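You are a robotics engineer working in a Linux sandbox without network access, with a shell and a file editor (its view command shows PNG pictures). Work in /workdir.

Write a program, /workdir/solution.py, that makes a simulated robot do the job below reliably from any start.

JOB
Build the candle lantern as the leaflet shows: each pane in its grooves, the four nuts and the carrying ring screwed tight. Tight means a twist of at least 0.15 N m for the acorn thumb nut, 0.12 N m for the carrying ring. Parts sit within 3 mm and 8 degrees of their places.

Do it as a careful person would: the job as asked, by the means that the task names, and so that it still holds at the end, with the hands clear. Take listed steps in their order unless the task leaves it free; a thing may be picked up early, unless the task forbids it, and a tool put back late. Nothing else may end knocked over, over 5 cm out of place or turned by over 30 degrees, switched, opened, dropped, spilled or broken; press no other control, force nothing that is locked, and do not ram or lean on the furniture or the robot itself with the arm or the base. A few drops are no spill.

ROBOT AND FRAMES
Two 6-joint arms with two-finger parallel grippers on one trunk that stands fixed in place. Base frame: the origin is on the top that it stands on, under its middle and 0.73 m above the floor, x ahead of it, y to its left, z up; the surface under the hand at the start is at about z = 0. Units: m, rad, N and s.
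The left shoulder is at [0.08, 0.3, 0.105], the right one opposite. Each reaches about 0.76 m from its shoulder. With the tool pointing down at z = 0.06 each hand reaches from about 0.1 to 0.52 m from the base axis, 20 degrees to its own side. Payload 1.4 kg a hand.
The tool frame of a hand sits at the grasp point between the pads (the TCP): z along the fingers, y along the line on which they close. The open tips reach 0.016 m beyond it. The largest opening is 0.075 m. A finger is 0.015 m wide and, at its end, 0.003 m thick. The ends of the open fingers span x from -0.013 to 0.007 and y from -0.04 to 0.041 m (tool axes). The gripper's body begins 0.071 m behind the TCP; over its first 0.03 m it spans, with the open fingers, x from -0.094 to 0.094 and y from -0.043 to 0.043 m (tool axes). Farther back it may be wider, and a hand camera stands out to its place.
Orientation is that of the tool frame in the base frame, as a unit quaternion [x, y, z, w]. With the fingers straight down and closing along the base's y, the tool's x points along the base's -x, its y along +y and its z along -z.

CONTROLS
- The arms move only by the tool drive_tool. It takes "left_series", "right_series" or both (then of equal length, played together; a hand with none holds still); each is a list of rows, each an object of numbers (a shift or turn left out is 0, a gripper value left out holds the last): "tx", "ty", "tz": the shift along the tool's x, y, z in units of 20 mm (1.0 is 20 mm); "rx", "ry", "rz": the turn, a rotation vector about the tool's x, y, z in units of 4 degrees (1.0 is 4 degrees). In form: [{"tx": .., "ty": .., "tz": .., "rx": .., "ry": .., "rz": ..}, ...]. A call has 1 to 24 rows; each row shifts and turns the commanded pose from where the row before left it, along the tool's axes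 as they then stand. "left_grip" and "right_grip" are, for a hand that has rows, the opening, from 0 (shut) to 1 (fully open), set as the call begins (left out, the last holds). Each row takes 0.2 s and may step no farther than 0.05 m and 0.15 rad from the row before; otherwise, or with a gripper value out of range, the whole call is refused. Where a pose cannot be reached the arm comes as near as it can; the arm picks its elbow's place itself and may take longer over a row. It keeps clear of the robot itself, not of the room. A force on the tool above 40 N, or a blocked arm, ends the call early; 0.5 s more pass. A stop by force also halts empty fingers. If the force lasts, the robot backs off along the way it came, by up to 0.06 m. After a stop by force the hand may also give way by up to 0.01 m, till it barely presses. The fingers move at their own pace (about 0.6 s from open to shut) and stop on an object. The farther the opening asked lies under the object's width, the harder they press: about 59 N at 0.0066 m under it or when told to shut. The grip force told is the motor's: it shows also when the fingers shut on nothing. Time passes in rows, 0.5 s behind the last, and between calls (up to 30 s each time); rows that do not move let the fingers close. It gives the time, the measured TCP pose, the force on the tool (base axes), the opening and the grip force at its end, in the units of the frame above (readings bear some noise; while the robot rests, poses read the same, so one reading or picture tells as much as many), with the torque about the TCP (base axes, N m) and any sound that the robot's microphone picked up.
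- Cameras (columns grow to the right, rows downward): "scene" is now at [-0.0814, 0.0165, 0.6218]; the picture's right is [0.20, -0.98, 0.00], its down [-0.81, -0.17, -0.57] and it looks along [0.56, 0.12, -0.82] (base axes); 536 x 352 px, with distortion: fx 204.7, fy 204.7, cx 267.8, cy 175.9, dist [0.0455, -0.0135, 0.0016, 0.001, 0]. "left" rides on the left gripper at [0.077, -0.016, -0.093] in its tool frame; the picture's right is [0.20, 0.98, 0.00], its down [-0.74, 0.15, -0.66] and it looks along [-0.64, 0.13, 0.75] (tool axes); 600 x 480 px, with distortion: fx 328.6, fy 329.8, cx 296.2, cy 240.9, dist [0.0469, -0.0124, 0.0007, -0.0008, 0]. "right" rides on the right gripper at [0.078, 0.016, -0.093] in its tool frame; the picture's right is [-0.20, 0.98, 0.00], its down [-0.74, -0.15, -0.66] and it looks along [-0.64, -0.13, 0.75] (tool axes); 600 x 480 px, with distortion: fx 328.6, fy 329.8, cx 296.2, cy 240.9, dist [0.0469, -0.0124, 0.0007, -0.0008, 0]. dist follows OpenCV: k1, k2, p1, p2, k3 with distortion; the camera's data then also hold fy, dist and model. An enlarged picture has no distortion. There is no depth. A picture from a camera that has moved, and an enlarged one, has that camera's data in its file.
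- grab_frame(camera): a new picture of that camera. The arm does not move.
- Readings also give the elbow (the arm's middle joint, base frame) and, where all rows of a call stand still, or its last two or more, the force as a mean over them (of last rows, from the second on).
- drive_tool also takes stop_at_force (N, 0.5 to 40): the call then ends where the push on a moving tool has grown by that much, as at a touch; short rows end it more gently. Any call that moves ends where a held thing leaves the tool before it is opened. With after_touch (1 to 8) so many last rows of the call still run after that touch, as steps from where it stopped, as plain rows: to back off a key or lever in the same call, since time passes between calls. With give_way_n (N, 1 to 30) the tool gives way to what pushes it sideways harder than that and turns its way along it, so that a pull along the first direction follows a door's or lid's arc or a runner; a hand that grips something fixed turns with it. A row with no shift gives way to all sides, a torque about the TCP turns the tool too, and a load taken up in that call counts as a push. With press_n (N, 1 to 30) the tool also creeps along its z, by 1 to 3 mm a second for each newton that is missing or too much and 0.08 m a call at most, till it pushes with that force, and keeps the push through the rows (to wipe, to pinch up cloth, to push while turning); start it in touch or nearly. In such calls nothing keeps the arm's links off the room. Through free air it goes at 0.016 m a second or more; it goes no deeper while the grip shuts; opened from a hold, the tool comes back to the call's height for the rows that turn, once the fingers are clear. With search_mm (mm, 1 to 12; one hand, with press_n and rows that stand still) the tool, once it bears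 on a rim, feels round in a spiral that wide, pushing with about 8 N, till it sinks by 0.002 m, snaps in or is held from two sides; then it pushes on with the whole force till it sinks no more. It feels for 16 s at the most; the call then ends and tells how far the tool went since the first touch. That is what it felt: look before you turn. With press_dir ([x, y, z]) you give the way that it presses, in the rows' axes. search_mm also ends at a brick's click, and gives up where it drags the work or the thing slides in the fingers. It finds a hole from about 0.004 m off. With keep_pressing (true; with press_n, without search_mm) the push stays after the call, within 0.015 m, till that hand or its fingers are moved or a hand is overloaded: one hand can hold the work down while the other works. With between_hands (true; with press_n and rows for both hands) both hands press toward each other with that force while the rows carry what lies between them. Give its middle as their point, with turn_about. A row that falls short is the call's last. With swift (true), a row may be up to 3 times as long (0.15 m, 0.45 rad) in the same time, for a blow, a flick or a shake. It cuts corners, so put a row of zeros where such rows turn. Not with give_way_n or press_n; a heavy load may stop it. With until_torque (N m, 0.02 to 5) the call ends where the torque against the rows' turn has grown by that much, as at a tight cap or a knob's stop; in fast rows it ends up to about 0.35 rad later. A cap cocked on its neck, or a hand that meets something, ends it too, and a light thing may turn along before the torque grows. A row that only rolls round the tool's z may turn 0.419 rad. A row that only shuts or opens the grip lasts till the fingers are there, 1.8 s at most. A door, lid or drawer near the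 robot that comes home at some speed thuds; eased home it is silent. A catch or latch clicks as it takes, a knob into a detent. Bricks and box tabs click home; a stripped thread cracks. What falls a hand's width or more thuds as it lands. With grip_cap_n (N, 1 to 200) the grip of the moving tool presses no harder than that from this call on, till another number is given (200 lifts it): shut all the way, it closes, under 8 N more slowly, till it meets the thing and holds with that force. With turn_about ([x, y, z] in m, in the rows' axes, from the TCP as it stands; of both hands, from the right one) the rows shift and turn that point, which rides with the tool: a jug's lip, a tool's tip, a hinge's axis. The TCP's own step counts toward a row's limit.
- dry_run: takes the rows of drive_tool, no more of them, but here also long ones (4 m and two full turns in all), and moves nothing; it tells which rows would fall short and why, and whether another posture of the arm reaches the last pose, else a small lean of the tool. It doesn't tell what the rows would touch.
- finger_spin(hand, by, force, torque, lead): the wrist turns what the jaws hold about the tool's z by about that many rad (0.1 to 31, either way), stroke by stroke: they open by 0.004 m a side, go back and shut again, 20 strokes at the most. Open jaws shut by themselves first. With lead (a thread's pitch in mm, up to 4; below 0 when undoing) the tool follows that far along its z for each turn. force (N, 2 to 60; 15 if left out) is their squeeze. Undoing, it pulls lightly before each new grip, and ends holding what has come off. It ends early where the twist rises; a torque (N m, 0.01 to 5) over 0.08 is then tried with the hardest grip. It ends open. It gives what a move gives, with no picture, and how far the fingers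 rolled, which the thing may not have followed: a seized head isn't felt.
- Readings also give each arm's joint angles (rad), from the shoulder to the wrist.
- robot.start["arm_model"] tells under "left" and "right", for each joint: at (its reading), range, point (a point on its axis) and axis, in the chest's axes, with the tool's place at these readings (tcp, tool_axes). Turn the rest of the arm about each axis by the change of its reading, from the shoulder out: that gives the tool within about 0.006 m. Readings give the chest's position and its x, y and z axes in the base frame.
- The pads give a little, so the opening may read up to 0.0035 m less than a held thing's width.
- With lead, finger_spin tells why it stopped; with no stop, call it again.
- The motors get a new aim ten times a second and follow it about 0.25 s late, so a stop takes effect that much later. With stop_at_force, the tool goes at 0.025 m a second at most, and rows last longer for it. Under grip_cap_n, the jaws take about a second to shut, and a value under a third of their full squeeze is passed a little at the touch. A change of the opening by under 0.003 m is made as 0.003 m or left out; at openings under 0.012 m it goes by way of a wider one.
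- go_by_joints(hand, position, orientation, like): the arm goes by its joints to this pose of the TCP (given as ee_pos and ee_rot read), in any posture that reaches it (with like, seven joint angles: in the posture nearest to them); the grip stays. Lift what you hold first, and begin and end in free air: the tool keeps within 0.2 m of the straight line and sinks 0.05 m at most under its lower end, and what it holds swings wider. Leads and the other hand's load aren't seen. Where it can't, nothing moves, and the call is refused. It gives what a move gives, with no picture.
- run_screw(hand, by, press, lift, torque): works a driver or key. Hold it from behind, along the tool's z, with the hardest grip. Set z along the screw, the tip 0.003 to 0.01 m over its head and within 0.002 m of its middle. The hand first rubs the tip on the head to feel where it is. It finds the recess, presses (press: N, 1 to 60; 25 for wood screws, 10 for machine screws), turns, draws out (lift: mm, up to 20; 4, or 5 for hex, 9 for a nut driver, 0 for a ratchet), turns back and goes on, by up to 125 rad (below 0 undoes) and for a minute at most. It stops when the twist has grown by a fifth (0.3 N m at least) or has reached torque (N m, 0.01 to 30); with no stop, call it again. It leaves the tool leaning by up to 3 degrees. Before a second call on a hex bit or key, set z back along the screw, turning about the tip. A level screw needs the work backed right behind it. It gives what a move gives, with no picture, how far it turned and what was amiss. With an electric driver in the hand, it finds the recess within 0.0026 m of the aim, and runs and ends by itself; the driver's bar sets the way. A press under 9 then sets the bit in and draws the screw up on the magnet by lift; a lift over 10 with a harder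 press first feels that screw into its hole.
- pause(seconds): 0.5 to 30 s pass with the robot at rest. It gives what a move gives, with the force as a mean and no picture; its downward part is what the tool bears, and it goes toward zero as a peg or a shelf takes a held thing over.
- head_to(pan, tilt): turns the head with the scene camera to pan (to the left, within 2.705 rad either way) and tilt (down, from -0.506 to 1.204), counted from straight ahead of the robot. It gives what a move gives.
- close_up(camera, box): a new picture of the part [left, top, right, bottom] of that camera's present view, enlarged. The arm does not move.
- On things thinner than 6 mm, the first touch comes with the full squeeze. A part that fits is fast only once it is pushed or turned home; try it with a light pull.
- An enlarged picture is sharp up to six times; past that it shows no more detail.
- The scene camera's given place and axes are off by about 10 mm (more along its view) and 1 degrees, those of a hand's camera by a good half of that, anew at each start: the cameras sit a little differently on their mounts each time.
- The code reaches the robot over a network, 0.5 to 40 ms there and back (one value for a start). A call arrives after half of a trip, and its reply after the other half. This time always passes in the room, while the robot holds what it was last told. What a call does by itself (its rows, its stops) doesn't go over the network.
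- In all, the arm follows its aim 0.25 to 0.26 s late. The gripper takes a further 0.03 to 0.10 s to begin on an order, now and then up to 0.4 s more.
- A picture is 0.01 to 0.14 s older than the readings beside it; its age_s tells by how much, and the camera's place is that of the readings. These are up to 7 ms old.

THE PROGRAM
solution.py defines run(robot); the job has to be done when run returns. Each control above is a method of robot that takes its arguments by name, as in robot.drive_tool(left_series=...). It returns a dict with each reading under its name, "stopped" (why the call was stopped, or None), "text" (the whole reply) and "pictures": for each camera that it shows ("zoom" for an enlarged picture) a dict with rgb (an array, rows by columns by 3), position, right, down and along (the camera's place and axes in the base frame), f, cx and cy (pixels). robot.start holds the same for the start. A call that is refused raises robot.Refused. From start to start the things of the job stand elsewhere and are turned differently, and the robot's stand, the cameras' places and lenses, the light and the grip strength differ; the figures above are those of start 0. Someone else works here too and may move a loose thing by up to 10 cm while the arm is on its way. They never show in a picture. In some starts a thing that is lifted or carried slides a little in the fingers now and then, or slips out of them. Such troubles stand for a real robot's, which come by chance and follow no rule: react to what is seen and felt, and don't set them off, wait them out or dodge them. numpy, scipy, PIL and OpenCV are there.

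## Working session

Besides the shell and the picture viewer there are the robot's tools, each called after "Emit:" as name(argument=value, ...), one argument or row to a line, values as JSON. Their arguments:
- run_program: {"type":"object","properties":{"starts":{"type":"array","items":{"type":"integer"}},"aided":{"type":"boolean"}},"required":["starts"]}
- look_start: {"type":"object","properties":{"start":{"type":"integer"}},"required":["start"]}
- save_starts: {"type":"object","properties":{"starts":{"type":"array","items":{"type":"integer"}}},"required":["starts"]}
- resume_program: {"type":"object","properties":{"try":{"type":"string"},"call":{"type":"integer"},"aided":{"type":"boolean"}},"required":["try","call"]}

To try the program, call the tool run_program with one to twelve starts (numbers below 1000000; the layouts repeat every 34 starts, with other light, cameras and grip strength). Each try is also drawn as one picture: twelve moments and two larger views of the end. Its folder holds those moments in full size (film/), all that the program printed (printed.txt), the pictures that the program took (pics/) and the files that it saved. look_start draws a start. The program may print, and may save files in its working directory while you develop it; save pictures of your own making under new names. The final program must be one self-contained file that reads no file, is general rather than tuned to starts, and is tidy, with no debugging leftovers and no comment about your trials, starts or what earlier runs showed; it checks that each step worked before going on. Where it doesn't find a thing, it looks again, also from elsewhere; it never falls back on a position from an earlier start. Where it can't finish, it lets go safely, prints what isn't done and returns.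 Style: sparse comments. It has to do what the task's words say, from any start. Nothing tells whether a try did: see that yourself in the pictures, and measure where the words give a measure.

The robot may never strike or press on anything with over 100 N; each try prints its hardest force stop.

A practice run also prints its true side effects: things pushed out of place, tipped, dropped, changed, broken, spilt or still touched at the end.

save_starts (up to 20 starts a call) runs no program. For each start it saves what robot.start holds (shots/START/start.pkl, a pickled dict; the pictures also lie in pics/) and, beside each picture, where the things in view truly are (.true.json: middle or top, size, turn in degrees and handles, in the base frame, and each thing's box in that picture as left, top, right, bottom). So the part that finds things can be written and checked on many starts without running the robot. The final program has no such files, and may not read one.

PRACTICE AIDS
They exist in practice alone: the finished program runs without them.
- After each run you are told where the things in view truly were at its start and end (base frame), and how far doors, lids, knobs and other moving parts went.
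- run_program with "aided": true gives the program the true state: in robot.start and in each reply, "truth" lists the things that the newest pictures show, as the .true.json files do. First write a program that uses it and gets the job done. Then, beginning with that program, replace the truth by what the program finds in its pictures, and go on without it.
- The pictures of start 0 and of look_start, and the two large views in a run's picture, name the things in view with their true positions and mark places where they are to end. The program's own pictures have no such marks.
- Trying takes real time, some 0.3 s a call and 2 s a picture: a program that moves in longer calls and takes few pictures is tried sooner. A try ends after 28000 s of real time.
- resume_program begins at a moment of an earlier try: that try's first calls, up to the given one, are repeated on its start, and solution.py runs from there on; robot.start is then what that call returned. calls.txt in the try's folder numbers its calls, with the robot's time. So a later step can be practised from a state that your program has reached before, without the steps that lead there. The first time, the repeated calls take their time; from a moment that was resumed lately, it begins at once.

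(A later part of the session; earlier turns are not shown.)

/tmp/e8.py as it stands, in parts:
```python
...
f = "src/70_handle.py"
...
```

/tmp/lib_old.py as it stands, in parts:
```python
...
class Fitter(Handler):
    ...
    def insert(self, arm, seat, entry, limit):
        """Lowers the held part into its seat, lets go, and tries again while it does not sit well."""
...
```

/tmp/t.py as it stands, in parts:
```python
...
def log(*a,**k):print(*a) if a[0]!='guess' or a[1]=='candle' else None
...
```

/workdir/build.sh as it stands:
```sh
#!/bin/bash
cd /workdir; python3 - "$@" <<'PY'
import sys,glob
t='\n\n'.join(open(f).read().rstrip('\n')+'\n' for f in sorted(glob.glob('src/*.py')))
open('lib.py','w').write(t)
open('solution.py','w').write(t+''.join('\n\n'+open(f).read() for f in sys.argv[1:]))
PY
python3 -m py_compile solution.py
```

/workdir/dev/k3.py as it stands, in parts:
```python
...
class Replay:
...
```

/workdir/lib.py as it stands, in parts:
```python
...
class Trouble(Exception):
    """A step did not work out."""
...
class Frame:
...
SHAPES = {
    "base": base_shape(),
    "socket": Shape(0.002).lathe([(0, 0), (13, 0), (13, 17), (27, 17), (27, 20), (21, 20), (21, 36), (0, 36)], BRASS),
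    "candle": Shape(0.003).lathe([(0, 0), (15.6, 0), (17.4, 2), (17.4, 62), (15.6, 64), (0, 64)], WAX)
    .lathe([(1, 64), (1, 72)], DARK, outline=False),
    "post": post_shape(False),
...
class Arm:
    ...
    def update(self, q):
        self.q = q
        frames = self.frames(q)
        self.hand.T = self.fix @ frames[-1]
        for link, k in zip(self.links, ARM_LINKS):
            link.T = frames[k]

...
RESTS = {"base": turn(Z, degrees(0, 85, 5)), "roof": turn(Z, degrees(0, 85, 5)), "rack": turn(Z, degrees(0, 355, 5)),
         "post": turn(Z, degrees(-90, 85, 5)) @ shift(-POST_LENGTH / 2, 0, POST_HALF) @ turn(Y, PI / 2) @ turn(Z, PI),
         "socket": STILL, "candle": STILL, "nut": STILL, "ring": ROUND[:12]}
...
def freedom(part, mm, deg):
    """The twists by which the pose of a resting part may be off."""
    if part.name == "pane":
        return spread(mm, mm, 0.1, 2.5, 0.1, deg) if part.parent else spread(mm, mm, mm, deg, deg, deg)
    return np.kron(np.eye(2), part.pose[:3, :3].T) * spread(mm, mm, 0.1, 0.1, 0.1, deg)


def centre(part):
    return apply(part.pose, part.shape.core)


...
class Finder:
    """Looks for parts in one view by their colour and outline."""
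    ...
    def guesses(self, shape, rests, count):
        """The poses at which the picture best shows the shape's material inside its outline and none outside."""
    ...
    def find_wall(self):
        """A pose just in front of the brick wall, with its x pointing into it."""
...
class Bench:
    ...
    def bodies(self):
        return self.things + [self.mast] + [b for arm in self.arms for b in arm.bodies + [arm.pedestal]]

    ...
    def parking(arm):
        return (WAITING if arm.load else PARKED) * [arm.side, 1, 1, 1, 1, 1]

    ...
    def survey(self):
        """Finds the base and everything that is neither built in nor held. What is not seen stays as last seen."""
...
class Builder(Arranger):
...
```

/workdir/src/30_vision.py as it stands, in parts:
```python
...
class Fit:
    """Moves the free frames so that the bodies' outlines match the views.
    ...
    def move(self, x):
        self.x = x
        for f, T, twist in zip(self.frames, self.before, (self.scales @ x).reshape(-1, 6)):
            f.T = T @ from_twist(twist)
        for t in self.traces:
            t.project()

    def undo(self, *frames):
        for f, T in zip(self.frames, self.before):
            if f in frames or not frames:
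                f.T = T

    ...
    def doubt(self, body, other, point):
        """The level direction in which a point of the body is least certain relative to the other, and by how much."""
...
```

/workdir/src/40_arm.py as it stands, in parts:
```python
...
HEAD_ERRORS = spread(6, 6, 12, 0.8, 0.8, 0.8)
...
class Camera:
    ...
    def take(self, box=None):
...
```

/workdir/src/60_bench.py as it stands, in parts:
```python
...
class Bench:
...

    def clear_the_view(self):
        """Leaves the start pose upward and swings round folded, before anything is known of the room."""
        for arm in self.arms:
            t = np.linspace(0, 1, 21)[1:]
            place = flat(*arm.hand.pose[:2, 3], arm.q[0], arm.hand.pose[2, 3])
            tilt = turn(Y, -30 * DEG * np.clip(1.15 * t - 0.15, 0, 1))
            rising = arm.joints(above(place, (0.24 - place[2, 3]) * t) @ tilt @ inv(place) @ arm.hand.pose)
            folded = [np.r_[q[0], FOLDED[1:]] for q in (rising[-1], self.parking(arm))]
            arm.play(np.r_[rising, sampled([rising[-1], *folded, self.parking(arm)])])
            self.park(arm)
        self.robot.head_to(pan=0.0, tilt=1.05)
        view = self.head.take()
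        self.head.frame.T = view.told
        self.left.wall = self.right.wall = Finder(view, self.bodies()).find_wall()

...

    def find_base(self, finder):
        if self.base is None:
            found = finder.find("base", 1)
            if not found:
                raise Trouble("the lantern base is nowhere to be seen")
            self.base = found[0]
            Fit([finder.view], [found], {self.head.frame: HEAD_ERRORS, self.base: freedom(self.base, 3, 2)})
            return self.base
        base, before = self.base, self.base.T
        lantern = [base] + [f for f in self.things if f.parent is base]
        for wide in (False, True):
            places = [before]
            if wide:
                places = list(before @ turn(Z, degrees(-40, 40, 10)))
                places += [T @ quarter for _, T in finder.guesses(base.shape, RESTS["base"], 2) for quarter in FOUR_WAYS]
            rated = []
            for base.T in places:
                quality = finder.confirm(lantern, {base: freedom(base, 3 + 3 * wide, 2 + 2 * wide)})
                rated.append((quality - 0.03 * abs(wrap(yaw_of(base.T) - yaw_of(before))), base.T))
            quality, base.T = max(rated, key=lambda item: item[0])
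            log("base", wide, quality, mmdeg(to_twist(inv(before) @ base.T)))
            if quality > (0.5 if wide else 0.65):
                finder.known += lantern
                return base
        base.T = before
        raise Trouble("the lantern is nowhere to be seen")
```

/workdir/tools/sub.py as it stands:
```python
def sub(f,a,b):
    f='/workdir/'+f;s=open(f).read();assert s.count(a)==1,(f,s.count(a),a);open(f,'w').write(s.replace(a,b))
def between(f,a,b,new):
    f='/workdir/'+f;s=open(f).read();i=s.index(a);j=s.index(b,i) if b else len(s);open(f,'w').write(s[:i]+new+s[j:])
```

```bash
cd /workdir && cat src/70_handle.py
```

```text
# ---------------------------------------------------------- handling parts

HOVER = 0.045
HAND_DOUBT = spread(0.8, 0.8, 0.8, 0.17, 0.17, 0.17)


class Hold:
    """The ways to hold one kind of part: poses of the tool in the part's frame. Spare grips serve where those fail."""

    def __init__(self, grips, symmetry, width, gap, force, play, spare=()):
        grips, spare = np.reshape(grips, (-1, 4, 4)), np.reshape(spare, (-1, 4, 4))
        self.grips, self.usual = np.r_[grips, spare], np.arange(len(grips) + len(spare)) < len(grips)
        self.symmetry = symmetry.reshape(-1, 4, 4)
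        self.width, self.gap, self.force, self.play = np.multiply(width, MM), gap * MM, force, play

    def allows(self, ways, spare=False):
        """Which of these ways of the tool, one for each grip, point downward enough and close level."""
        _, slant, rise = np.moveaxis(ways[..., 0, Z, :3], -1, 0)
        level = (abs(slant) < np.where(self.usual, 0.15, 0.4)) | (self.width.min() < 0.005)
        return level & (-rise > np.cos(np.where(self.usual, 57 * DEG, 80 * DEG))) & (self.usual | spare)


def pinch(heights, tilts, depth, offsets=(0,)):
    """Tool poses that put the point at each height of the part this far beyond the TCP (mm)."""
    height, tilt, offset = grid(heights, tilts, offsets)
    return shift(offset * MM, 0, height * MM) @ tool(0, tilt) @ shift(z=-depth * MM)


def hoop_pinch(tilts):
    return shift(z=HOOP_AT) @ pinch([0], tilts, 3) @ shift(0.004)


def skew_pinch(height, depth, skews, tilts=np.outer((1, -1), (58, 74, 90, 115)) * DEG):
    """Grips that are also askew to the part's axis; unless tilts are given, on a toppled part."""
    return (shift(z=height * MM) @ turn(X, np.array(skews) * DEG)[:, None] @ pinch([0], tilts, depth)).reshape(-1, 4, 4)


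def either_end(length):
    return np.array([np.eye(4), shift(z=length) @ turn(X, PI)])


USUAL_PLAY = spread(1.5, 0.4, 1.5, 0.7, 2, 0.7)
INWARD = degrees(-50, -10, 10)
HOLDS = {
    "socket": Hold(pinch([30.5], degrees(0, 50, 5), 8), ROUND, 42, 52, 25, USUAL_PLAY, pinch([30.5], INWARD, 8)),
    "candle": Hold(pinch([54], degrees(0, 55, 5), 5), ROUND, 35, 46, 25, USUAL_PLAY,
                   np.r_[pinch([54], INWARD, 5), skew_pinch(46, 6, (0, 30, -30))]),
    "post": Hold(FOUR_WAYS[:, None] @ pinch([98, 113], degrees(-112, 112, 8), 10),
                 turn(Z, PI / 4) @ either_end(POST_LENGTH) @ turn(Z, -PI / 4), 20, 32, 50, spread(1, 0.3, 1, 0.5, 1.5, 0.5)),
    "pane": Hold(pinch([100, 110], degrees(-50, 55, 5), 2, [0, 15]), TWO_WAYS[:, None] @ either_end(PANE_HEIGHT),
                 3, 18, 59, spread(1.5, 0.3, 1.5, 0.5, 1.5, 0.7), pinch([65, 80], degrees(-60, -40, 10), 2, [38])),
    "roof": Hold(ROUND[:6, None] @ pinch([59.5], degrees(0, 50, 5), 0), FOUR_WAYS, 40, 54, 59, spread(1.5, 0.4, 1.5, 0.7, 3, 0.7)),
    "nut": Hold(pinch([15], degrees(0, 50, 5), 7), ROUND, (22, 28), 32, 35, USUAL_PLAY,
                np.r_[pinch([15], INWARD[1:], 7), skew_pinch(14, 9.5, (0, 35, -35, 90)), skew_pinch(15, 7, (20, -20), degrees(0, 45, 15))]),
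    "ring": Hold(FOUR_WAYS[:2, None] @ hoop_pinch(degrees(0, 55, 5)), TWO_WAYS, (9, 42), 56, 40, USUAL_PLAY,
                 np.r_[hoop_pinch(INWARD), pinch([53], degrees(-45, 45, 15), 5), turn(Z, PI / 2) @ skew_pinch(36, 11.5, (0,))]),
}
PASSED_BY_HAND = "post", "pane"
# A nut in a flat grip is set down on the rim of its foot, from where it rights itself.
TIPPED_NUT = toppled("nut", 16)[0]
# Far out, the fingers meet a pane in the rack only at a slant. It swings into line with them as it leaves its slot.
SLANTS, SLANT_AT, SLANT_FORCE = degrees(6, 12, 6), shift(z=0.11), 10


def stacked(poses, top, step=0.015):
    """The poses on the way up from each pose."""
    return above(poses[..., None, :, :], np.linspace(0, top, int(top / step) + 2))


def backed(poses, distance):
    return poses @ shift(z=-distance)


def tool_ways(name, poses, top, turns):
    """For each pose of a part and each grip, the tool's poses on the way up and through the turns."""
    tools = poses[:, None, None] @ turns @ HOLDS[name].grips[:, None]
    return stacked(tools, top, 0.025).reshape(tools.shape[:2] + (-1, 4, 4))


def righted(pose):
    return flat(*pose[:2, 3], yaw_of(pose)) if np.isclose(pose[Z, Z], TIPPED_NUT[Z, Z]) else pose


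def opening(part, slant=0):
    return min(HOLDS[part.name].gap + 0.01 * is_toppled(part) + 0.027 * np.tan(slant), OPEN)


def way_in(part):
    """Fingers come down on a part, but along their own line to a pane that leans."""
    return backed if part.name == "pane" and abs(part.pose[Z, Y]) > 0.15 else above


def eased(arm, poses, below=0, share=1):
    """The tool poses, pitched outward about a point this far below them where the wrist is near its limit."""
    q = arm.joints(poses)
    pivot = flat(poses[..., 0, 3], poses[..., 1, 3], q[..., 0], poses[..., 2, 3] - below)
    return pivot @ turn(Y, -share * np.clip(1.1 * (q[..., 3] - 1.35), 0, 0.5)) @ inv(pivot) @ poses


def comfort(side, q):
    """How comfortably the joints follow each way: below 0.2 not at all, 1 well."""
    score = np.minimum(slack(side, q).min(-1) / 0.3, 1.5)
    return np.where(abs(np.diff(q, axis=-2)).max((-1, -2), initial=0) > 1, -1, score)


class Choice:
    """For each grip of a part: how easy it is for an arm at the best of some poses, and that pose."""

    def __init__(self, arm, ease, poses):
        self.arm, self.ease, self.poses = arm, ease.max(0), poses[ease.argmax(0)]


def best_ease(choices):
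    return max(choice.ease.max() for choice in choices)


def common_grip(firsts, lasts):
    """The ease, the choices and the grip with which one arm best does both."""
    plans = []
    for first, last in zip(firsts, lasts):
        ease = np.minimum(np.minimum(first.ease, last.ease), 1) + 0.05 * last.ease * (first.ease > 0.2)
        plans.append((ease.max(), first, last, ease.argmax()))
    return max(plans, key=lambda plan: plan[0])


class Handler(Scout):
    """Picks parts up, passes them on and sets them down."""

    def ease(self, arm, ways, gap, ignore):
        """The comfort of each way, lowered where room is short or where a try has failed."""
        q = arm.joints(ways)
        score = comfort(arm.side, q)
        good = score > 0.2
        score[~good] = 0
        if good.any():
            room = arm.clearance(q[good].reshape(-1, 6), self.obstacles(arm, ignore, False), gap, headroom=0.008)
            room = room.reshape(good.sum(), -1).min(1) / 0.012
            score[good] = 0.9 * np.minimum(score[good], room) + 0.05 * (score[good] + room)
        for goal in self.shunned:
            near = norm(norm((ways - goal) * (0.03, 0.03, 0.06, 1))).min(-1) < 0.03
            score[near] = np.minimum(score[near], np.clip(0.6 * score[near], 0.25, 0.6))
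        return score

    def choices(self, part, poses, top=None, turns=STILL, slant=0):
        """The choice of each arm for lifting the part from these poses, or for keeping it upright up to the top."""
        hold, choices, fallen = HOLDS[part.name], [], part.name in self.lost
        skew = abs(hold.grips[:, Z, Y])
        for arm in self.arms:
            ways = tool_ways(part.name, poses, top or HOVER, turns)
            if not top:
                ways[:, :, -1] = eased(arm, ways[:, :, -1])
            if not top and way_in(part) is backed:
                ways = np.concatenate([backed(ways[:, :, :1], np.array([0, HOVER / 2, HOVER, 0])), ways], 2)
            ease, allowed = np.zeros(ways.shape[:2]), hold.allows(ways, fallen or not (top or part.name == "pane"))
            ease[allowed] = self.ease(arm, ways[allowed], opening(part, slant), [part])
            ease = np.where(hold.usual, ease, np.minimum(ease, 0.25 + 0.15 * fallen + 0.1 * ease - 0.15 * skew))
            if slant:
                ease = np.minimum(ease, 0.55 + 0.05 * ease - 0.3 * slant) * (hold.grips[:, Z, 3] >= SLANT_AT[Z, 3])
            choices.append(Choice(arm, ease * ((skew < 0.1) | (not top)), poses))
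        return choices

    def locate(self, arm, part, doubt):
        """Finds a part anew with the hand's camera; the doubt about its place is in mm."""
        points, holder = cloud_of([part]), self.other(arm)
        views = [arm.camera.look(around(points, 3 * doubt * MM))]
        free = {holder.grasp: HOLDS[part.name].play} if holder.load is part else {part: freedom(part, doubt, 3)}
        if holder.load is part and doubt > 3:
            views.append(holder.camera.look(points))
        fit = Fit(views, [[part]], {**free, arm.hand: doubt * HAND_DOUBT}, self.bodies())
        log("locate", part.name, fit.quality(part), *map(mmdeg, (fit.scales @ fit.x).reshape(-1, 6)), fit=fit)
        if fit.quality(part, view=views[0]) < 0.55:
            fit.undo()
            raise Lost(part)
        arm.trust()
        return views[0]

    def reach(self, arm, goal, gap=None):
        """Travels to a tool pose, sending the other arm away if it is near."""
        other, self.goal = self.other(arm), goal
        if not other.load and norm(cloud_of(other.bodies) - goal[:3, 3]).min() < 0.3:
            self.park(other)
        self.travel(arm, arm.joints(goal), gap)

    def approach(self, arm, part, grip, gap, away=above):
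        """Brings the open fingers around the part by sight; tells whether they got there."""
        hover = away(part.pose @ grip, HOVER)
        self.reach(arm, eased(arm, hover) if away is above else hover, gap)
        for doubt in (4, 2):
            self.locate(arm, part, doubt)
            arm.settle(away(part.pose @ grip, 0.028), 0.0015)
        arm.glide(part.pose @ grip)
        log("near grip", mmdeg(to_twist(inv(part.pose @ grip) @ arm.hand.pose)))
        if norm((part.pose @ grip - arm.hand.pose)[:3, 3]) < 0.008:
            arm.settle(part.pose @ grip, 0.0012, 2)
        log("at grip", mmdeg(to_twist(inv(part.pose @ grip) @ arm.hand.pose)))
        return norm((part.pose @ grip - arm.hand.pose)[:3, 3]) < 0.005

    def pick(self, arm, part, grip, away=above, slant=0):
        if not (self.approach(arm, part, grip, opening(part, slant), away) and self.close_on(arm, part, slant)):
            arm.grip(opening(part, slant))
            arm.glide(away(arm.commanded, HOVER))
            raise Lost(part, "was missed by the fingers")

    def close_on(self, arm, part, slant):
        hold = HOLDS[part.name]
        arm.grip(0, SLANT_FORCE if slant else hold.force)
        log("gripped", part.name, arm.gap * 1000, arm.squeeze, slant / DEG, arm.force)
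        if arm.gap < 0.0008 or np.all(abs(arm.gap + 0.0015 - hold.width) > 0.0035 + 0.04 * slant):
            return False
        part.attach(arm.grasp)
        part.T = shift(y=-apply(part.T, part.shape.core)[Y]) @ part.T
        arm.load, arm.held_gap = part, min(arm.gap, hold.width.max())
        return True

    def let_go(self, arm):
        arm.grip(HOLDS[arm.unload().name].gap)

    def rise(self, arm, height, pace=0.4):
        """Goes straight up as far as the arm can, by this height at most."""
        way = stacked(arm.commanded, height, 0.005)
        way = way[np.cumprod(slack(arm.side, arm.joints(inv(arm.fix) @ way) + arm.lag) > 0.03, dtype=bool)]
        if len(way) > 1:
            arm.follow(way, pace)

    def seize(self, choice, k, part):
        """Closes the k-th grip on a resting part; gives the fingers' slant."""
        hold = HOLDS[part.name]
        part.put(min(part.pose @ hold.symmetry, key=lambda pose: np.sum(abs(pose - choice.poses[k]))))
        lean = inv(part.pose) @ choice.poses[k]
        slant = round(lean_of(lean), 3)
        self.pick(choice.arm, part, lean @ hold.grips[k], way_in(part), slant)
        return slant

    def take(self, choice, k, part):
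        """Picks up a resting part with the k-th grip, tilting it on the way up if the wrist needs that."""
        arm, hold = choice.arm, HOLDS[part.name]
        if arm.load is part:
            return arm
        slant = self.seize(choice, k, part)
        swing = (part.pose - arm.commanded @ inv(hold.grips[k]))[:3, 3] * (1, 1, 0) * bool(slant)
        heights = np.linspace(0, 0.14, 29)
        way = shift(*np.outer(swing, ramp(heights, 0.02, 0.05))) @ above(arm.commanded, heights)
        way = eased(arm, way, arm.commanded[2, 3], ramp(heights, 0.026, HOVER))
        good = (self.ease(arm, way[:, None], arm.gap, ()) > 0.2) | (heights < 0.031)
        arm.follow(way[np.cumprod(good, dtype=bool)], 0.15 if slant else 0.4)
        if slant:
            part.T = inv(hold.grips[k])
            log("drawn", arm.gap * 1000, arm.squeeze, arm.force, good.sum())
            arm.grip(0, hold.force)
        return arm

    def free_spots(self, part, taken=np.zeros((0, 3))):
        """Places on the table where the part keeps well away from everything, and from these points."""
        spots = table_grid(0.025)
        spots = spots[(abs(spots[:, X] - 0.31) < 0.2) & (abs(spots[:, Y]) < 0.46)]
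        others = [f for f in self.things if f is not part] + [self.mast] + [arm.pedestal for arm in self.arms]
        points = np.r_[cloud_of(others)[::3], taken]
        room = (cdist(spots[:, :2], points[:, :2]) - 0.3 * np.minimum(points[:, Z], 0.15)).min(1)
        size = norm((apply(part.pose, part.shape.corners) - centre(part))[:, :2]).max()
        return spots[room > min(size + 0.03, np.sort(room)[-10])]

    def resting_poses(self, part, grip, spots):
        """Some poses in which a part can be set down with this grip."""
        if part.name == "pane":
            slots = empty_slots(self.loose("rack")[0], [f for f in self.loose("pane") if f is not part])
            return (slots[:, None] @ HOLDS["pane"].symmetry).reshape(-1, 4, 4)
        rests = [TIPPED_NUT if part.name == "nut" and -grip[Z, Z] < np.cos(47 * DEG) else RESTS[part.name][0]]
        rests += [T for T in TOPPLED.get(part.name, ()) if part.name in self.lost][:1]
        rests = [max(T @ ROUND, key=lambda rest: -(rest @ grip)[2, 2]) for T in rests]
        rests = [shift(*-apply(T, part.shape.core)[:2]) @ T for T in rests]
        x, y, _ = self.rng.choice(spots, 200).T
        return flat(x, y, self.rng.uniform(-PI, PI, len(x))) @ self.rng.choice(rests, len(x))

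    def relocate(self, part, least=0.2, lasts=None, taken=np.zeros((0, 3))):
        """Moves a part to a free spot from where it can go on to one of the last choices, if that is easy enough."""
        hold, spots, options = HOLDS[part.name], self.free_spots(part, taken), []
        grips, places, enough = (8, 60, 0.4) if is_toppled(part) else (3, 8, 0.8)
        for first in self.beginnings(part):
            for k in np.argsort(-first.ease)[:min(grips, np.sum(first.ease > least))]:
                poses = self.resting_poses(part, hold.grips[k], spots)
                ease = self.ease(first.arm, stacked(poses @ hold.grips[k], HOVER, 0.025), hold.gap, [part])
                rating = np.minimum(ease, min(first.ease[k], 1)) - 0.6 * norm((poses[:, :2, 3] - (0.3, 0)) * (1, 0.5))
                rating += 0.4 * poses[:, Z, Z] - 0.3 * poses[:, X, Z] * is_toppled(part)
                options += [(rating[i], first, k, poses[i]) for i in np.argsort(-rating)[:places] if ease[i] > least]
        best, plan = least, None
        for _, first, k, pose in sorted(options, key=lambda option: -option[0])[:150]:
            onward = common_grip(self.choices(part, righted(pose) @ hold.symmetry), lasts)[0] if lasts else 1
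            if onward > best:
                best, plan = onward, (first, k, pose)
            if plan and best > (enough * min(1, best_ease(lasts)) if lasts else 0):
                break
        log("relocate", part.name, best, plan and plan[2][:2, 3])
        if plan:
            first, k, pose = plan
            self.set_down(self.take(first, k, part), pose)
        return plan is not None

    def set_down(self, arm, pose):
        part = arm.load
        self.reach(arm, self.hand_for(arm, above(pose, HOVER)))
        arm.settle(self.hand_for(arm, above(pose, 0.008)), 0.001)
        arm.glide(self.hand_for(arm, above(pose, -0.002)), 0.1)
        self.let_go(arm)
        part.put(righted(pose))
        self.rise(arm, HOVER)

    def lay_down(self, arm):
        """Lowers a held part onto any free spot, as flat as the arm can hold it there."""
        part, (x, y, _) = arm.load, self.rng.choice(self.free_spots(arm.load), 1500).T
        heading, tilt, roll = self.rng.uniform((-PI, 0, -2), (PI, 1.5, 2), (len(x), 3)).T
        poses = shift(x, y) @ tool(heading, tilt) @ turn(Z, roll) @ arm.grasp.T @ part.T
        poses = above(poses, -apply(poses, part.shape.corners)[..., Z].min(1))
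        ease = self.ease(arm, stacked(self.hand_for(arm, poses), HOVER, 0.025), HOLDS[part.name].gap, [part])
        self.set_down(arm, poses[np.argmin(apply(poses, part.shape.core[None])[:, 0, Z] + (ease < 0.2))])

    def regain(self, arm):
        """Finds out how far a held part has turned in the fingers."""
        part, fits = arm.load, []
        views = [camera.look(around(cloud_of([part]), 0.04)) for camera in (self.head, arm.camera)]
        for arm.grasp.T in arm.grasp.T @ turn(Y, np.array([0, 1, -1, 2, -2, 3, -3, 4, -4, 0]) * 14 * DEG):
            fits.append(Fit(views, [[part]], {arm.grasp: 4 * HOLDS[part.name].play, arm.hand: 2 * HAND_DOUBT}, self.bodies(), [1]))
            fits[-1].undo()
        fit = max(fits, key=lambda fit: min(fit.quality(part), fit.quality(part, view=views[0]) + 0.2))
        if fit.quality(part) > max(0.55, fits[0].quality(part) + 0.05) or fit.quality(part) > 0.7:
            fit.move(fit.x)
            fit.undo(arm.hand)
        log("regain", part.name, np.array([[f.quality(part, view=v) for f in fits] for v in views]), mmdeg(to_twist(arm.grasp.T)), fit=fit, views=views)

    def meeting(self, giver, part, grip, wishes):
        """The best way to pass on a part held with this grip: rating, giver's pose, symmetry and taker's grip."""
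        taker, hold = self.other(giver), HOLDS[part.name]
        way, k = grid(np.arange(len(hold.symmetry)), np.flatnonzero(wishes > 0.2))
        grips = inv(grip) @ hold.symmetry[way] @ hold.grips[k]
        points = np.vstack([apply(T, shape.cloud) for T, shape, _ in gripper(giver.side, np.eye(4), hold.gap)])
        ways = [grips] + [T for d in (HOVER / 2, HOVER) for T in (backed(grips, d), shift(z=d) @ grips)]
        room = np.min([shape.nearest(T, points) for hands in ways for T, shape, _ in gripper(taker.side, hands, hold.gap)], 0)
        worth = np.minimum(np.minimum(wishes[k], 1), (room - 0.006) / 0.012)
        best = np.argsort(-worth - 0.2 * self.rng.random(len(k)))[:min(30, np.sum(worth > 0.2))]
        x, y, z, pitch, yaw, roll = self.rng.uniform((0.22, -0.15, 0.2, 0.6, -1.2, -1.7), (0.48, 0.15, 0.42, 2.9, 1.2, 1.7), (1200, 6)).T
        hands = flat(x, y, np.arctan2(y - 0.3 * giver.side, x - 0.06), z) @ turn(Y, pitch) @ turn(X, yaw) @ turn(Z, roll)
        ease = np.minimum(*(slack(giver.side, giver.joints(backed(hands, d))) for d in (0, HOVER))) / 0.3
        hands, ease = hands[ease > 0.5], ease[ease > 0.5, None]
        for d in (0, HOVER):
            ease = np.minimum(ease, slack(taker.side, joints_for(taker.side, backed(hands[:, None] @ grips[best], d))) / 0.4)
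        rating = np.minimum(ease, worth[best]) + 0.1 * (np.minimum(ease, 1.5) + worth[best] - 2)
        things = cloud_of([f for f in self.things if f is not part] + [self.mast])
        for i, j in zip(*np.unravel_index(np.argsort(-rating, None)[:min(40, np.sum(rating > 0.15))], rating.shape)):
            q = giver.joints(backed(hands[i], np.array([0, HOVER])))
            links = np.vstack([apply(giver.frames(q[0])[n], shape.cloud) for n, shape in ARM_LINKS.items()])
            others = taker.joints(backed(hands[i] @ grips[best[j]], np.array([0, HOVER])))
            if (giver.clearance(q, things, hold.gap, (part.shape, inv(grip))).min() > 0.02
                    and taker.clearance(others, np.r_[things, links], hold.gap).min() > 0.02):
                return rating[i, j], hands[i], hold.symmetry[way[best[j]]], k[best[j]]
        return 0, None, None, None

    def passes(self, part, firsts, lasts):
        """The best plan with one or two hand-overs: rating, first choice and grip, meetings and last choice."""
        hold, best = HOLDS[part.name], (0,)
        outward = np.clip(-hold.grips[:, 2, 2] / 0.7, 0, 1) * hold.usual
        tries = [(min(a.ease[k], b.ease.max(), 1) * (0.5 if a.arm is b.arm else 1), a, k, b)
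                 for a in firsts for b in lasts for k in np.flatnonzero(a.ease > 0.2)]
        tries.sort(key=lambda t: -t[0] - 0.3 * outward[t[2]] - 3 * hold.grips[t[2], 2, 3])
        for limit, first, k, last in tries[:30]:
            if 0.75 * limit < best[0]:
                continue
            arm, grip, meetings = first.arm, k, []
            for wishes in [outward, last.ease][first.arm is not last.arm:]:
                rating, *meeting, grip = self.meeting(arm, part, hold.grips[grip], wishes)
                limit, arm = min(limit, rating), self.other(arm)
                if limit <= best[0]:
                    break
                meetings.append((*meeting, grip))
            else:
                best = limit, first, k, meetings, last
        return best

    def hand_over(self, giver, hand, way, k):
        taker, part = self.other(giver), giver.load
        self.reach(giver, hand)
        part.T = part.T @ way
        self.pick(taker, part, HOLDS[part.name].grips[k], backed)
        self.let_go(giver)
        giver.glide(backed(giver.commanded, HOVER), 0.5)
        return taker

    def beginnings(self, part):
        """The choice of each arm for picking the part up; a part that is in hand stays as it is."""
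        hold = HOLDS[part.name]
        if part.parent not in [arm.grasp for arm in self.arms]:
            options = [self.choices(part, part.pose @ hold.symmetry)]
            for slant in SLANTS if part.name == "pane" and way_in(part) is above else ():
                if best_ease(options[-1]) > 0.33:
                    break
                leans = SLANT_AT @ turn(X, np.array([slant, -slant])) @ inv(SLANT_AT)
                options.append(self.choices(part, (part.pose @ hold.symmetry[:, None] @ leans).reshape(-1, 4, 4), slant=slant))
            return max(options, key=best_ease)
        off = norm(to_twist(part.parent.T @ part.T @ hold.symmetry[:, None] @ hold.grips) * REACH)
        way = off.min(1).argmin()
        part.T, part.parent.T = part.parent.T @ part.T @ hold.symmetry[way], np.eye(4)
        return [Choice(arm, 1.0 * (off[[way]] == off.min()) * (arm.load is part), STILL) for arm in self.arms]

    def fetch(self, part, seats, top, turns=STILL):
        """Brings the part to this height over one of its seats, which are given in the base's frame."""
        self.examine(part)
        firsts = self.beginnings(part)
        lasts = self.choices(part, self.base.pose @ seats, top, turns)
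        ease, first, last, k = common_grip(firsts, lasts)
        possible = min(best_ease(firsts), best_ease(lasts))
        log("plan", part.name, ease, first.arm.name, [c.ease.max().round(2) for c in firsts + lasts])
        meetings = []
        awkward = ease < np.clip(0.5 * possible, 0.2, 0.5)
        if awkward and part.name in PASSED_BY_HAND:
            plan = self.passes(part, firsts, lasts)
            log("passes", plan[0])
            if plan[0] > max(ease, 0):
                ease, first, k, meetings, last = plan
        elif awkward and self.relocate(part, max(1.3 * ease, 0.2), lasts):
            return self.fetch(part, seats, top, turns)
        if ease < 0.2:
            self.relocate(part)
            raise Lost(part, "cannot be brought to its place")
        arm = self.take(first, k, part)
        for hand, way, k in meetings:
            arm = self.hand_over(arm, hand, way, k)
        seat = inv(self.base.pose) @ last.poses[k]
        self.reach(arm, self.hand_for(arm, self.base.pose @ above(seat, top)))
        return arm, seat

    def hand_for(self, arm, pose):
        """The tool pose that puts the held part at this pose."""
        return pose @ inv(arm.grasp.T @ arm.load.T)
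```

```bash
cd /workdir && python3 - <<'E'
import sys; sys.path.insert(0,'tools')
from sub import *
between('src/60_bench.py','    def find_base(self, finder):','        base, before = self.base, self.base.T','''    def discover_base(self, finder):
        """Finds the base while the place of the scene camera is still in doubt."""
        rated = []
        for _, T in finder.guesses(SHAPES["base"], RESTS["base"], 3):
            base = Frame("base", T, shape=SHAPES["base"])
            fit = Fit([finder.view], [[base]], {self.head.frame: HEAD_ERRORS, base: freedom(base, 4, 3)}, finder.known)
            rated.append((fit.quality(base), fit, base))
            fit.undo()
        quality, fit, base = max(rated, key=lambda item: item[0], default=(0, None, None))
        log("discover", [item[0] for item in rated])
        if quality < 0.55:
            self.aim_head(self.rng.uniform(-0.25, 0.25))
            raise Trouble("the lantern base is nowhere to be seen")
        fit.move(fit.x)
        finder.known.append(base)
        return base

    def find_base(self, finder):
        if self.base is None:
            self.base = self.discover_base(finder)
            return self.base
''')
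sub('src/60_bench.py','''        self.robot.head_to(pan=0.0, tilt=1.05)
        view = self.head.take()
        self.head.frame.T = view.told
        self.left.wall''','''        view = self.aim_head(0.0)
        self.left.wall''')
sub('src/60_bench.py','''    def clear_the_view(self):''','''    def aim_head(self, pan):
        self.robot.head_to(pan=pan, tilt=1.05)
        view = self.head.take()
        self.head.frame.T = view.told
        return view

    def clear_the_view(self):''')
E
sed -n 150,299p src/30_vision.py; sed -n 1,80p src/40_arm.py; cat /tmp/t.py; cat dev/util.py
```

```text
        outer, inner = (sum(self.view.sample(uv + k * side + r) for k in (-1, 0, 1)) / 3 for r in (reach, -reach))
        change, mean = outer - inner, (outer + inner) / 2
        if one_edge:
            mean = mean.mean(1, keepdims=True)
        level = mean[..., :1] + 900
        change[..., 1:] = 70 / level * (change[..., 1:] - change[..., :1] * mean[..., 1:] / level)
        change[..., :1] *= 8 / level ** 0.75
        size = norm(change) * np.where(np.sum(change * self.contrast[:, None], 2) < 0, 0.2, 1)
        return size ** 2 / (size ** 2 + 14 ** 2), size

    def likeness(self, offsets):
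        """Edge strength, with less credit where a dark part would look pale."""
        within = self.view.sample(self.uv[:, None] + (offsets[:, None] - 3) * self.across[:, None])[..., 0]
        pale = ramp(within / self.view.bright, 0.35, 0.7) * (self.rows[:, 9:] == DARK)
        return (1 - 0.4 * pale) * self.strength(np.tile(offsets, (len(self.uv), 1)))[0]

    def match(self, middle, width):
        """Finds the nearest strong edge within width sigmas of the middle."""
        t = np.linspace(-1, 1, 2 * int(2.5 * width) + 3)
        offsets = np.reshape(middle, (-1, 1)) + (width + 1) * self.sigma[:, None] * t
        sure, size = self.strength(offsets, one_edge=True)
        peak = (size[:, 1:-1] >= size[:, :-2]) & (size[:, 1:-1] > size[:, 2:])
        k = np.argmax(peak * size[:, 1:-1] * np.exp(-1.2 * t[1:-1] ** 2), 1)
        i = np.arange(len(k))
        a, b, c = (size[i, k + j] for j in range(3))
        fine = np.clip(0.5 * (a - c) / np.minimum(a - 2 * b + c, -1e-6), -0.5, 0.5)
        offset = offsets[i, k + 1] + fine * (offsets[:, 1] - offsets[:, 0])
        self.found = self.uv + offset[:, None] * self.across
        self.sure = sure[i, k + 1] * peak[i, k]

    def miss(self):
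        return np.sum((self.found - self.uv) * self.across, 1) / self.sigma

    def weight(self, width):
        share = min(1, 30 / max(1, self.sure.sum()))
        return share * self.sure / (1 + (self.miss() / width) ** 2) ** 2

    def agreement(self):
        return (self.sure > 0.3) & (abs(self.miss()) < np.maximum(2.5, 0.4 * MM * norm(self.slope) / self.sigma))


def rough_offsets(traces, frames, scales, rng):
    """Searches the uncertain poses for the one whose outline lies best on the picture's edges."""
    J = np.vstack([t.jacobian(frames) for t in traces]) @ scales
    U, S, _ = np.linalg.svd(J, full_matrices=False)
    modes = (U * S)[:, :6]
    reach = min(3 * np.percentile(norm(modes), 80) + 3, 150)
    offsets = np.linspace(-reach, reach, int(min(2 * reach, 100)) + 1)
    step = offsets[1] - offsets[0]
    table = np.vstack([t.likeness(offsets) for t in traces]).astype(np.float32)
    table -= 0.7 * cv2.blur(table, (15, 1))
    leverage = np.cumsum(np.sum(U[:, :6] ** 2 * np.minimum(1, abs(modes).max(0)), 1))
    use = np.searchsorted(leverage, (np.arange(160) + 0.5) / 160 * leverage[-1])
    best, scale = np.zeros((1, modes.shape[1])), 1.1
    for count, keep in ((900, 10), (60, 6), (70, 4), (70, 2), (90, 1)):
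        x = (best[:, None] + scale * rng.normal(size=(len(best), count, modes.shape[1]))).reshape(-1, modes.shape[1])
        x = np.r_[best, x]
        blur = max(0.6, 0.2 * scale * np.median(norm(modes)) / step)
        smooth = np.pad(cv2.GaussianBlur(table[use], (0, 1), blur), ((0, 0), (1, 1)))
        index = np.clip(np.rint((x @ modes[use].T + reach) / step) + 1, 0, len(offsets) + 1).astype(int)
        score = smooth[np.arange(len(use)), index].mean(1)
        score -= 0.012 * abs(score.max()) * np.sum(x * x, 1)
        best, scale = x[np.argsort(-score)[:keep]], scale * 0.42
    return np.split(modes @ best[0], np.cumsum([len(t.uv) for t in traces])[:-1])


class Fit:
    """Moves the free frames so that the bodies' outlines match the views.

    groups: lists of bodies that are searched for together; free: {frame: its standard deviations or twists};
    searches: how widely to search in each try, as long as the match is poor.
    """

    def __init__(self, views, groups, free, others=(), searches=(1, 1, 2.5, 0.5, 1.5, 0.5)):
        self.frames = list(free)
        self.scales = block_diag(*(s if s.ndim > 1 else np.diag(s) for s in free.values()))
        self.before = [f.T for f in self.frames]
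        self.x, self.traces = np.zeros(len(self.scales)), []
        results = []
        for k, scale in enumerate(searches):
            if k % 2 == 0:
                self.move(0 * self.x)
            self.descend(views, groups, others, scale, np.random.default_rng(k))
            qualities = [self.quality(*g) for g in groups]
            results.append((np.mean(qualities) - 0.002 * self.x @ self.x, self.x, self.traces, self.covariance))
            if min(qualities) > 0.84:
                break
        _, x, self.traces, self.covariance = max(results, key=lambda result: result[0])
        self.move(x)

    def descend(self, views, groups, others, scale, rng):
        bodies = [b for g in groups for b in g]
        blockers = [f for f in others if f not in bodies]
        for round_, width in enumerate((4, 4, 3, 2.5, 2.5)):
            if round_ in (0, 2):
                solids = Solids(bodies + blockers, blockers)
                self.traces = [t for t in (Trace(v, b, solids) for v in views for b in bodies) if len(t.uv) > 3]
            middles = {}
            for view, group in itertools.product(views, groups) if round_ == 0 else ():
                some = [t for t in self.traces if t.view is view and t.body in group]
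                if sum(len(t.uv) for t in some) > 12:
                    middles.update(zip(some, rough_offsets(some, self.frames, scale * self.scales, rng)))
            for t in self.traces:
                t.match(middles.get(t, 0), width)
            for tolerance in (30, 8, 3) if middles else (width, 2):
                self.solve(tolerance)

    def solve(self, tolerance):
        A, b = np.eye(len(self.x)), -self.x
        for t in self.traces:
            J = t.jacobian(self.frames) @ self.scales / t.sigma[:, None]
            weighted = J.T * t.weight(tolerance)
            A, b = A + weighted @ J, b + weighted @ t.miss()
        self.covariance = self.scales @ np.linalg.inv(A) @ self.scales.T
        self.move(self.x + np.linalg.solve(A, b))

    def move(self, x):
        self.x = x
        for f, T, twist in zip(self.frames, self.before, (self.scales @ x).reshape(-1, 6)):
            f.T = T @ from_twist(twist)
        for t in self.traces:
            t.project()

    def undo(self, *frames):
        for f, T in zip(self.frames, self.before):
            if f in frames or not frames:
                f.T = T

    def quality(self, *bodies, view=None):
        """The share of the expected outline that the pictures show."""
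        some = [t for t in self.traces if t.body in bodies and view in (None, t.view)]
        return sum(t.agreement().sum() for t in some) / (sum((t.agreement() | ~t.faint).sum() for t in some) + 4)

    def doubt(self, body, other, point):
        """The level direction in which a point of the body is least certain relative to the other, and by how much."""
        blocks = []
        for f in self.frames:
            a = f.pose[:2, :3] * (body.under(f) - other.under(f))
            blocks.append(np.c_[a, np.cross(apply(inv(f.pose), point), a)])
        values, vectors = np.linalg.eigh(np.hstack(blocks) @ self.covariance @ np.hstack(blocks).T)
        return np.sqrt(values[1]), np.r_[vectors[:, 1], 0]

    def information(self, view, *bodies):
        """What the view tells about the pose of its camera relative to the bodies."""
        A = np.zeros((6, 6))
        for t in self.traces:
            if t.view is view and t.body in bodies:
                J = t.jacobian([view.frame]) / t.sigma[:, None]
                A += J.T * t.weight(2) @ J
        return A
# -------------------------------------------------------------------- arms

OPEN = 0.075
ROW_KEYS, ROW_UNITS = ("tx", "ty", "tz", "rx", "ry", "rz"), spread(20, 20, 20, 4, 4, 4)
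# Standard deviations of joint offsets, joint give under weight, the shoulder's place and the camera's mount.
ARM_ERRORS = np.r_[DEG * np.array([0.7, 0.7, 0.7, 2.5, 2.5, 2.5]),
                   0, 0.002, 0.003, 0.012, 0.02, 0, spread(5, 5, 3, 0.6, 0.6, 0.6), spread(3.5, 3.5, 7, 0.5, 0.5, 0.5)]
REACH = np.array([1, 1, 0.6, 0.08, 0.08, 0.04])
HEAD_ERRORS = spread(6, 6, 12, 0.8, 0.8, 0.8)
MASSES = (1, 0.9, (0, 0, 0.13)), (2, 0.9, (-0.05, 0, 0.13)), (3, 0.75, (0, 0, 0.07)), (5, 0.7, (0, 0, 0.07))


class Lost(Trouble):
    """A part is not where it was thought to be."""

    def __init__(self, part, how="is not where it was"):
        super().__init__(f"the {part.name} {how}")
        self.part = part


def gripper(side, hand, gap, headroom=0):
    """Pose, shape and safety margin of a gripper's parts; headroom is granted under the fingers."""
    fingers = [(shift(z=headroom) @ hand @ shift(y=s * gap / 2), FINGERS[s], 0) for s in (1, -1)]
    return [(hand, HANDS[side], 0.002)] + fingers


class Camera:
    def __init__(self, robot, name, frame):
        self.robot, self.name, self.frame = robot, name, frame
        self.whole = View(robot.start["pictures"][name], frame)
        self.told = self.whole.told

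    def sees(self, points, border=3):
        local = apply(inv(self.frame.pose), points)
        return (local[..., 2] > 0.03) & self.whole.inside(self.whole.pixel(local), border)

    def take(self, box=None):
        if box is None:
            picture = self.robot.grab_frame(camera=self.name)["pictures"][self.name]
        else:
            picture = self.robot.close_up(camera=self.name, box=[int(b) for b in box])["pictures"]["zoom"]
        view = View(picture, self.frame)
        self.told = view.told
        return view

    def look(self, points=None):
        """A picture, enlarged as far as these points allow."""
        seen = () if points is None else points[self.sees(points, -20)]
        if len(seen) < 2:
            return self.take()
        uv, size = self.whole.project(seen), self.whole.size
        share = max(((np.ptp(uv, axis=0) * 1.1 + 16) / size).max(), 1 / 6)
        if share > 0.8:
            return self.take()
        corner = np.clip((uv.min(0) + uv.max(0) - share * size) / 2, 0, size * (1 - share))
        return self.take(np.r_[corner, corner + share * size])


class Arm:
    """One arm. Poses are true ones as far as known; joint angles are those of the motors."""

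    def __init__(self, robot, name, side):
        self.robot, self.name, self.side = robot, name, side
        self.errors = np.zeros(len(ARM_ERRORS))
        self.hand = Frame(name + " hand", shape=HANDS[side])
        self.fingers = [Frame("finger", parent=self.hand, shape=FINGERS[s]) for s in (1, -1)]
        self.links = [Frame("link", shape=shape) for shape in ARM_LINKS.values()]
        self.pedestal = Frame("pedestal", SHOULDER[side], shape=PEDESTAL)
        self.bodies = [self.hand, *self.fingers, *self.links]
        self.grasp = Frame("grasp", parent=self.hand)
        self.camera = Camera(robot, name, Frame(name + " camera", parent=self.hand))
        self.load, self.held_gap = None, 0
        self.fix, self.wall = np.eye(4), shift(2)
        self.read(robot.start)
        self.mount = inv(chain(side, self.q)[-1]) @ self.camera.told
        self.camera.frame.T = self.mount
        self.aim, self.lag = self.q, np.zeros(6)

    def bend(self, q, errors):
        frames, torque = chain(self.side, q), np.zeros(np.shape(q))
exec(open("lib.py").read()); exec(open("dev/log.py").read())
class R: pass
ROBOT[0]=R()
import sys;sys.path.insert(0,'dev')
from k3 import Replay,montage,Image
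from util import overlay as ov
def log(*a,**k):print(*a) if a[0]!='guess' or a[1]=='candle' else None
b=restore('047_start99',163);b.head.robot=Replay('047_start99',10);print(b.head.robot.files[:3])
for a in b.arms:a.update(b.parking(a))
whole=b.head.take();known=[f for f in b.bodies() if f.name!='candle'];f=Finder(b.panorama(whole),known);print(f.find('candle',1,True))
c=Frame('candle',shift(.142,.302),shape=SHAPES['candle']);fit=Fit([f.view],[[c]],{c:freedom(c,3,3)},known);print(fit.quality(c),c.T[:3,3],f.shows(np.array([[.142,.302,z] for z in(.01,.03,.06)])))
im=ov(fit,f.view)
for o in b.loose('leaflet')+[b.left.pedestal,b.left.links[0]]:
    for p in f.view.project(apply(o.pose,o.shape.cloud)):cv2.circle(im,tuple(np.int32(p)),1,(0,0,255))
montage([im[:,:800],np.uint8(255*f.maps[WAX])[:,:800,None].repeat(3,2)],2)
import sys; sys.path.insert(0,'/workdir')
from lib import *
import pickle
from PIL import Image
np.set_printoptions(precision=2,suppress=True,linewidth=200)
def overlay(fit,view,sc=1,crop=False,gamma=0.7):
    im=cv2.resize((255*(view.rgb/255)**gamma).astype(np.uint8),None,fx=sc,fy=sc,interpolation=cv2.INTER_CUBIC)
    U=[]
    for t in fit.traces:
        if t.view is view:
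            U.append(t.uv)
            for p,a in zip(t.uv,t.agreement()): cv2.circle(im,tuple(np.round(((p+0.5)*sc-0.5)*4).astype(int)),4,(0,255,0) if a else (255,0,0),-1,cv2.LINE_AA,2)
    if crop and U:
        U=np.vstack(U)*sc;a=np.maximum(U.min(0)-25,0).astype(int);b=(U.max(0)+25).astype(int);im=im[a[1]:b[1],a[0]:b[0]]
    return im
def montage(ims,cols,f='/tmp/a.png'):
    w=max(i.shape[1] for i in ims);h=max(i.shape[0] for i in ims);W=np.zeros((h*((len(ims)+cols-1)//cols),w*cols,3),np.uint8)
    for k,i in enumerate(ims): W[k//cols*h:k//cols*h+i.shape[0],k%cols*w:k%cols*w+i.shape[1]]=i
    Image.fromarray(W).save(f)
def mmdeg(x): return np.r_[x[:3]*1000,x[3:]/DEG]
def readpose(r,side):
    T=shift(*r[side+'_ee_pos']);T[:3,:3]=Rotation.from_quat(r[side+'_ee_rot']).as_matrix();return T
from scipy.spatial import cKDTree
def refine(build,p0,sig,cases,its=6,width=4,names=None,prior=None):
    """cases: list of (views, bodies(to get shape), free dict, others). params in mm."""
    p=np.array(p0,float);n=len(p);sig=np.array(sig,float)
    for it in range(its):
        S=build(p);SP=[build(p+0.03*e) for e in np.eye(n)];A=np.diag(1/sig**2);b=-(p-p0)/sig**2;Q=[];fits=[]
        for views,bodies,free,others in cases:
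            for o in bodies:o.shape=S
            f=Fit(views,[bodies],free,others,search=it==0);q=f.quality(*bodies);Q.append(q);fits.append(f)
            if q<0.4: f.undo();continue
            m=len(f.x);AA=np.zeros((n+m,n+m));bb=np.zeros(n+m);AA[n:,n:]=np.eye(m)
            for t in f.traces:
                T=t.body.pose;eye=apply(inv(T),t.view.frame.pose[:3,3]);t.match(0,width if it<its/2 else 3);cols=[]
                for s in SP:
                    o=s.outline(eye);k=cKDTree(o[:,:6]*[1,1,1,.002,.002,.002]).query(t.rows[:,:6]*[1,1,1,.002,.002,.002])[1]
                    cols.append(np.sum(((o[k,:3]-t.rows[:,:3])@T[:3,:3].T)*t.slope,1)/0.03)
                C=np.column_stack(cols);ok=abs(C).max(1)<2.5*MM*norm(t.slope)
                J=np.c_[C,t.jacobian(f.frames)*f.sigmas]/t.sigma[:,None];w=t.weight(width if it<its/2 else 2)*ok
                AA+=J.T*w@J;bb+=J.T*w@t.miss()
            K=AA[:n,n:]@np.linalg.inv(AA[n:,n:]);A+=AA[:n,:n]-K@AA[n:,:n];b+=bb[:n]-K@bb[n:]
        p+=np.linalg.solve(A,b);print(it,np.round(np.median(Q),2),np.round(np.min(Q),2),p,flush=True)
    print('sd',np.sqrt(np.diag(np.linalg.inv(A))))
    return p,fits
def scatter(x,y,c=None,title='',w=260,h=150,yr=None):
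    im=np.full((h,w,3),255,np.uint8);x=np.asarray(x,float);y=np.asarray(y,float)
    lo,hi=(y.min(),y.max()+1e-9) if yr is None else (np.median(y)-yr,np.median(y)+yr)
    if x.min()<0<x.max(): u=int(10-x.min()/np.ptp(x)*(w-20));cv2.line(im,(u,0),(u,h),(200,200,200))
    for i in range(len(x)): cv2.circle(im,(int(10+(x[i]-x.min())/(np.ptp(x)+1e-9)*(w-20)),int(h-8-(y[i]-lo)/(hi-lo)*(h-28))),3,(0,0,0) if c is None else (255,0,0) if c[i]>0 else (0,0,255),-1)
    cv2.putText(im,f'{title} x{x.min():.2f}..{x.max():.2f} y{lo:.1f}..{hi:.1f}',(2,12),0,0.38,(0,90,0));cv2.rectangle(im,(0,0),(w-1,h-1),(128,128,128));return im
```

```bash
cd /workdir && ./build.sh && cat > dev/k5.py <<'E'
from k3 import *
import time
def lg(*a,**k):
    if a[0]!='guess' or (len(sys.argv)>3 and a[1]==sys.argv[3]):print(*a)
lib.log=lg
b=Builder(Replay(sys.argv[1],int(sys.argv[2])))
for a in b.arms:a.update(b.parking(a))
v=b.head.take();b.head.frame.T=v.told;b.left.wall=b.right.wall=Finder(v,b.bodies()).find_wall()
b.park=lambda a:None
t=time.time();b.survey();print(time.time()-t)
np.set_printoptions(precision=3)
print([(f.name,centre(f)[:2]) for f in b.things if f.name in('base','candle')])
E
python3 dev/k5.py 047_start88 8; sed -i 's/Replay(.047_start99.,10)/Replay("047_start99",9)/' /tmp/t.py; python3 /tmp/t.py; for r in runs/047_*; do echo $r $(ls $r/pics | grep png | sort -n | sed -n 4,5p); done
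```

```text
discover [np.float64(0.9315068493150684), np.float64(0.13221884498480244), np.float64(0.15757575757575756)]
survey {'roof': 1, 'pane': 4, 'post': 4, 'socket': 1, 'candle': 1, 'ring': 1, 'nut': 4}
10.394220113754272
[('base', array([ 0.258, -0.007])), ('candle', array([0.135, 0.2  ]))]
['/workdir/runs/047_start99/pics/009_scene', '/workdir/runs/047_start99/pics/010_zoom', '/workdir/runs/047_start99/pics/011_zoom']
guess candle 0 0.9006823897361755 0.6888888888888889 [0.14 0.3 ] -0.215689021468913
guess candle 0 0.3613783121109009 0.15853658536585366 [0.55 0.15] -0.0015830734872904282
guess candle 0 0.3238168954849243 0.28205128205128205 [0.57 0.36] -0.00808398875208888
guess candle 1 0.6599999964237213 0.5833333333333334 [0.58 0.51] -61.85507290285233
guess candle 1 0.6599999964237213 0.5833333333333334 [0.58 0.51] 117.50911931255872
guess candle 1 0.6198352389910724 0.45714285714285713 [0.14 0.31] 123.70200378972068
guess candle 1 0.6198352389910724 0.8085106382978723 [0.15 0.31] -41.57536369607557
guess candle 1 0.5531271398067474 0.5384615384615384 [0.57 0.5 ] -61.561091810882274
guess candle 1 0.5531271398067474 0.5384615384615384 [0.57 0.5 ] 118.29177220494077
guess candle 1 0.3919261693954468 0.4444444444444444 [0.51 0.42] -178.2128592339013
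guess candle 1 0.3919261693954468 0.5714285714285714 [0.56 0.41] 1.7796324232812033
[<__main__.Frame object at 0x7fd10d73f4d0>]
0.7111111111111111 [ 0.14  0.3  -0.  ] [False False False]
runs/047_start32 008_scene.png 009_scene.png
runs/047_start33 008_scene.png 009_scene.png
runs/047_start72 008_scene.png 009_scene.png
runs/047_start78 008_scene.png 009_scene.png
runs/047_start83 008_scene.png 009_scene.png
runs/047_start88 008_scene.png 009_scene.png
runs/047_start89 008_scene.png 009_scene.png
runs/047_start92 008_scene.png 009_scene.png
runs/047_start93 008_scene.png 009_scene.png
runs/047_start97 008_scene.png 009_scene.png
runs/047_start98 008_scene.png 009_scene.png
runs/047_start99 008_scene.png 009_scene.png
```

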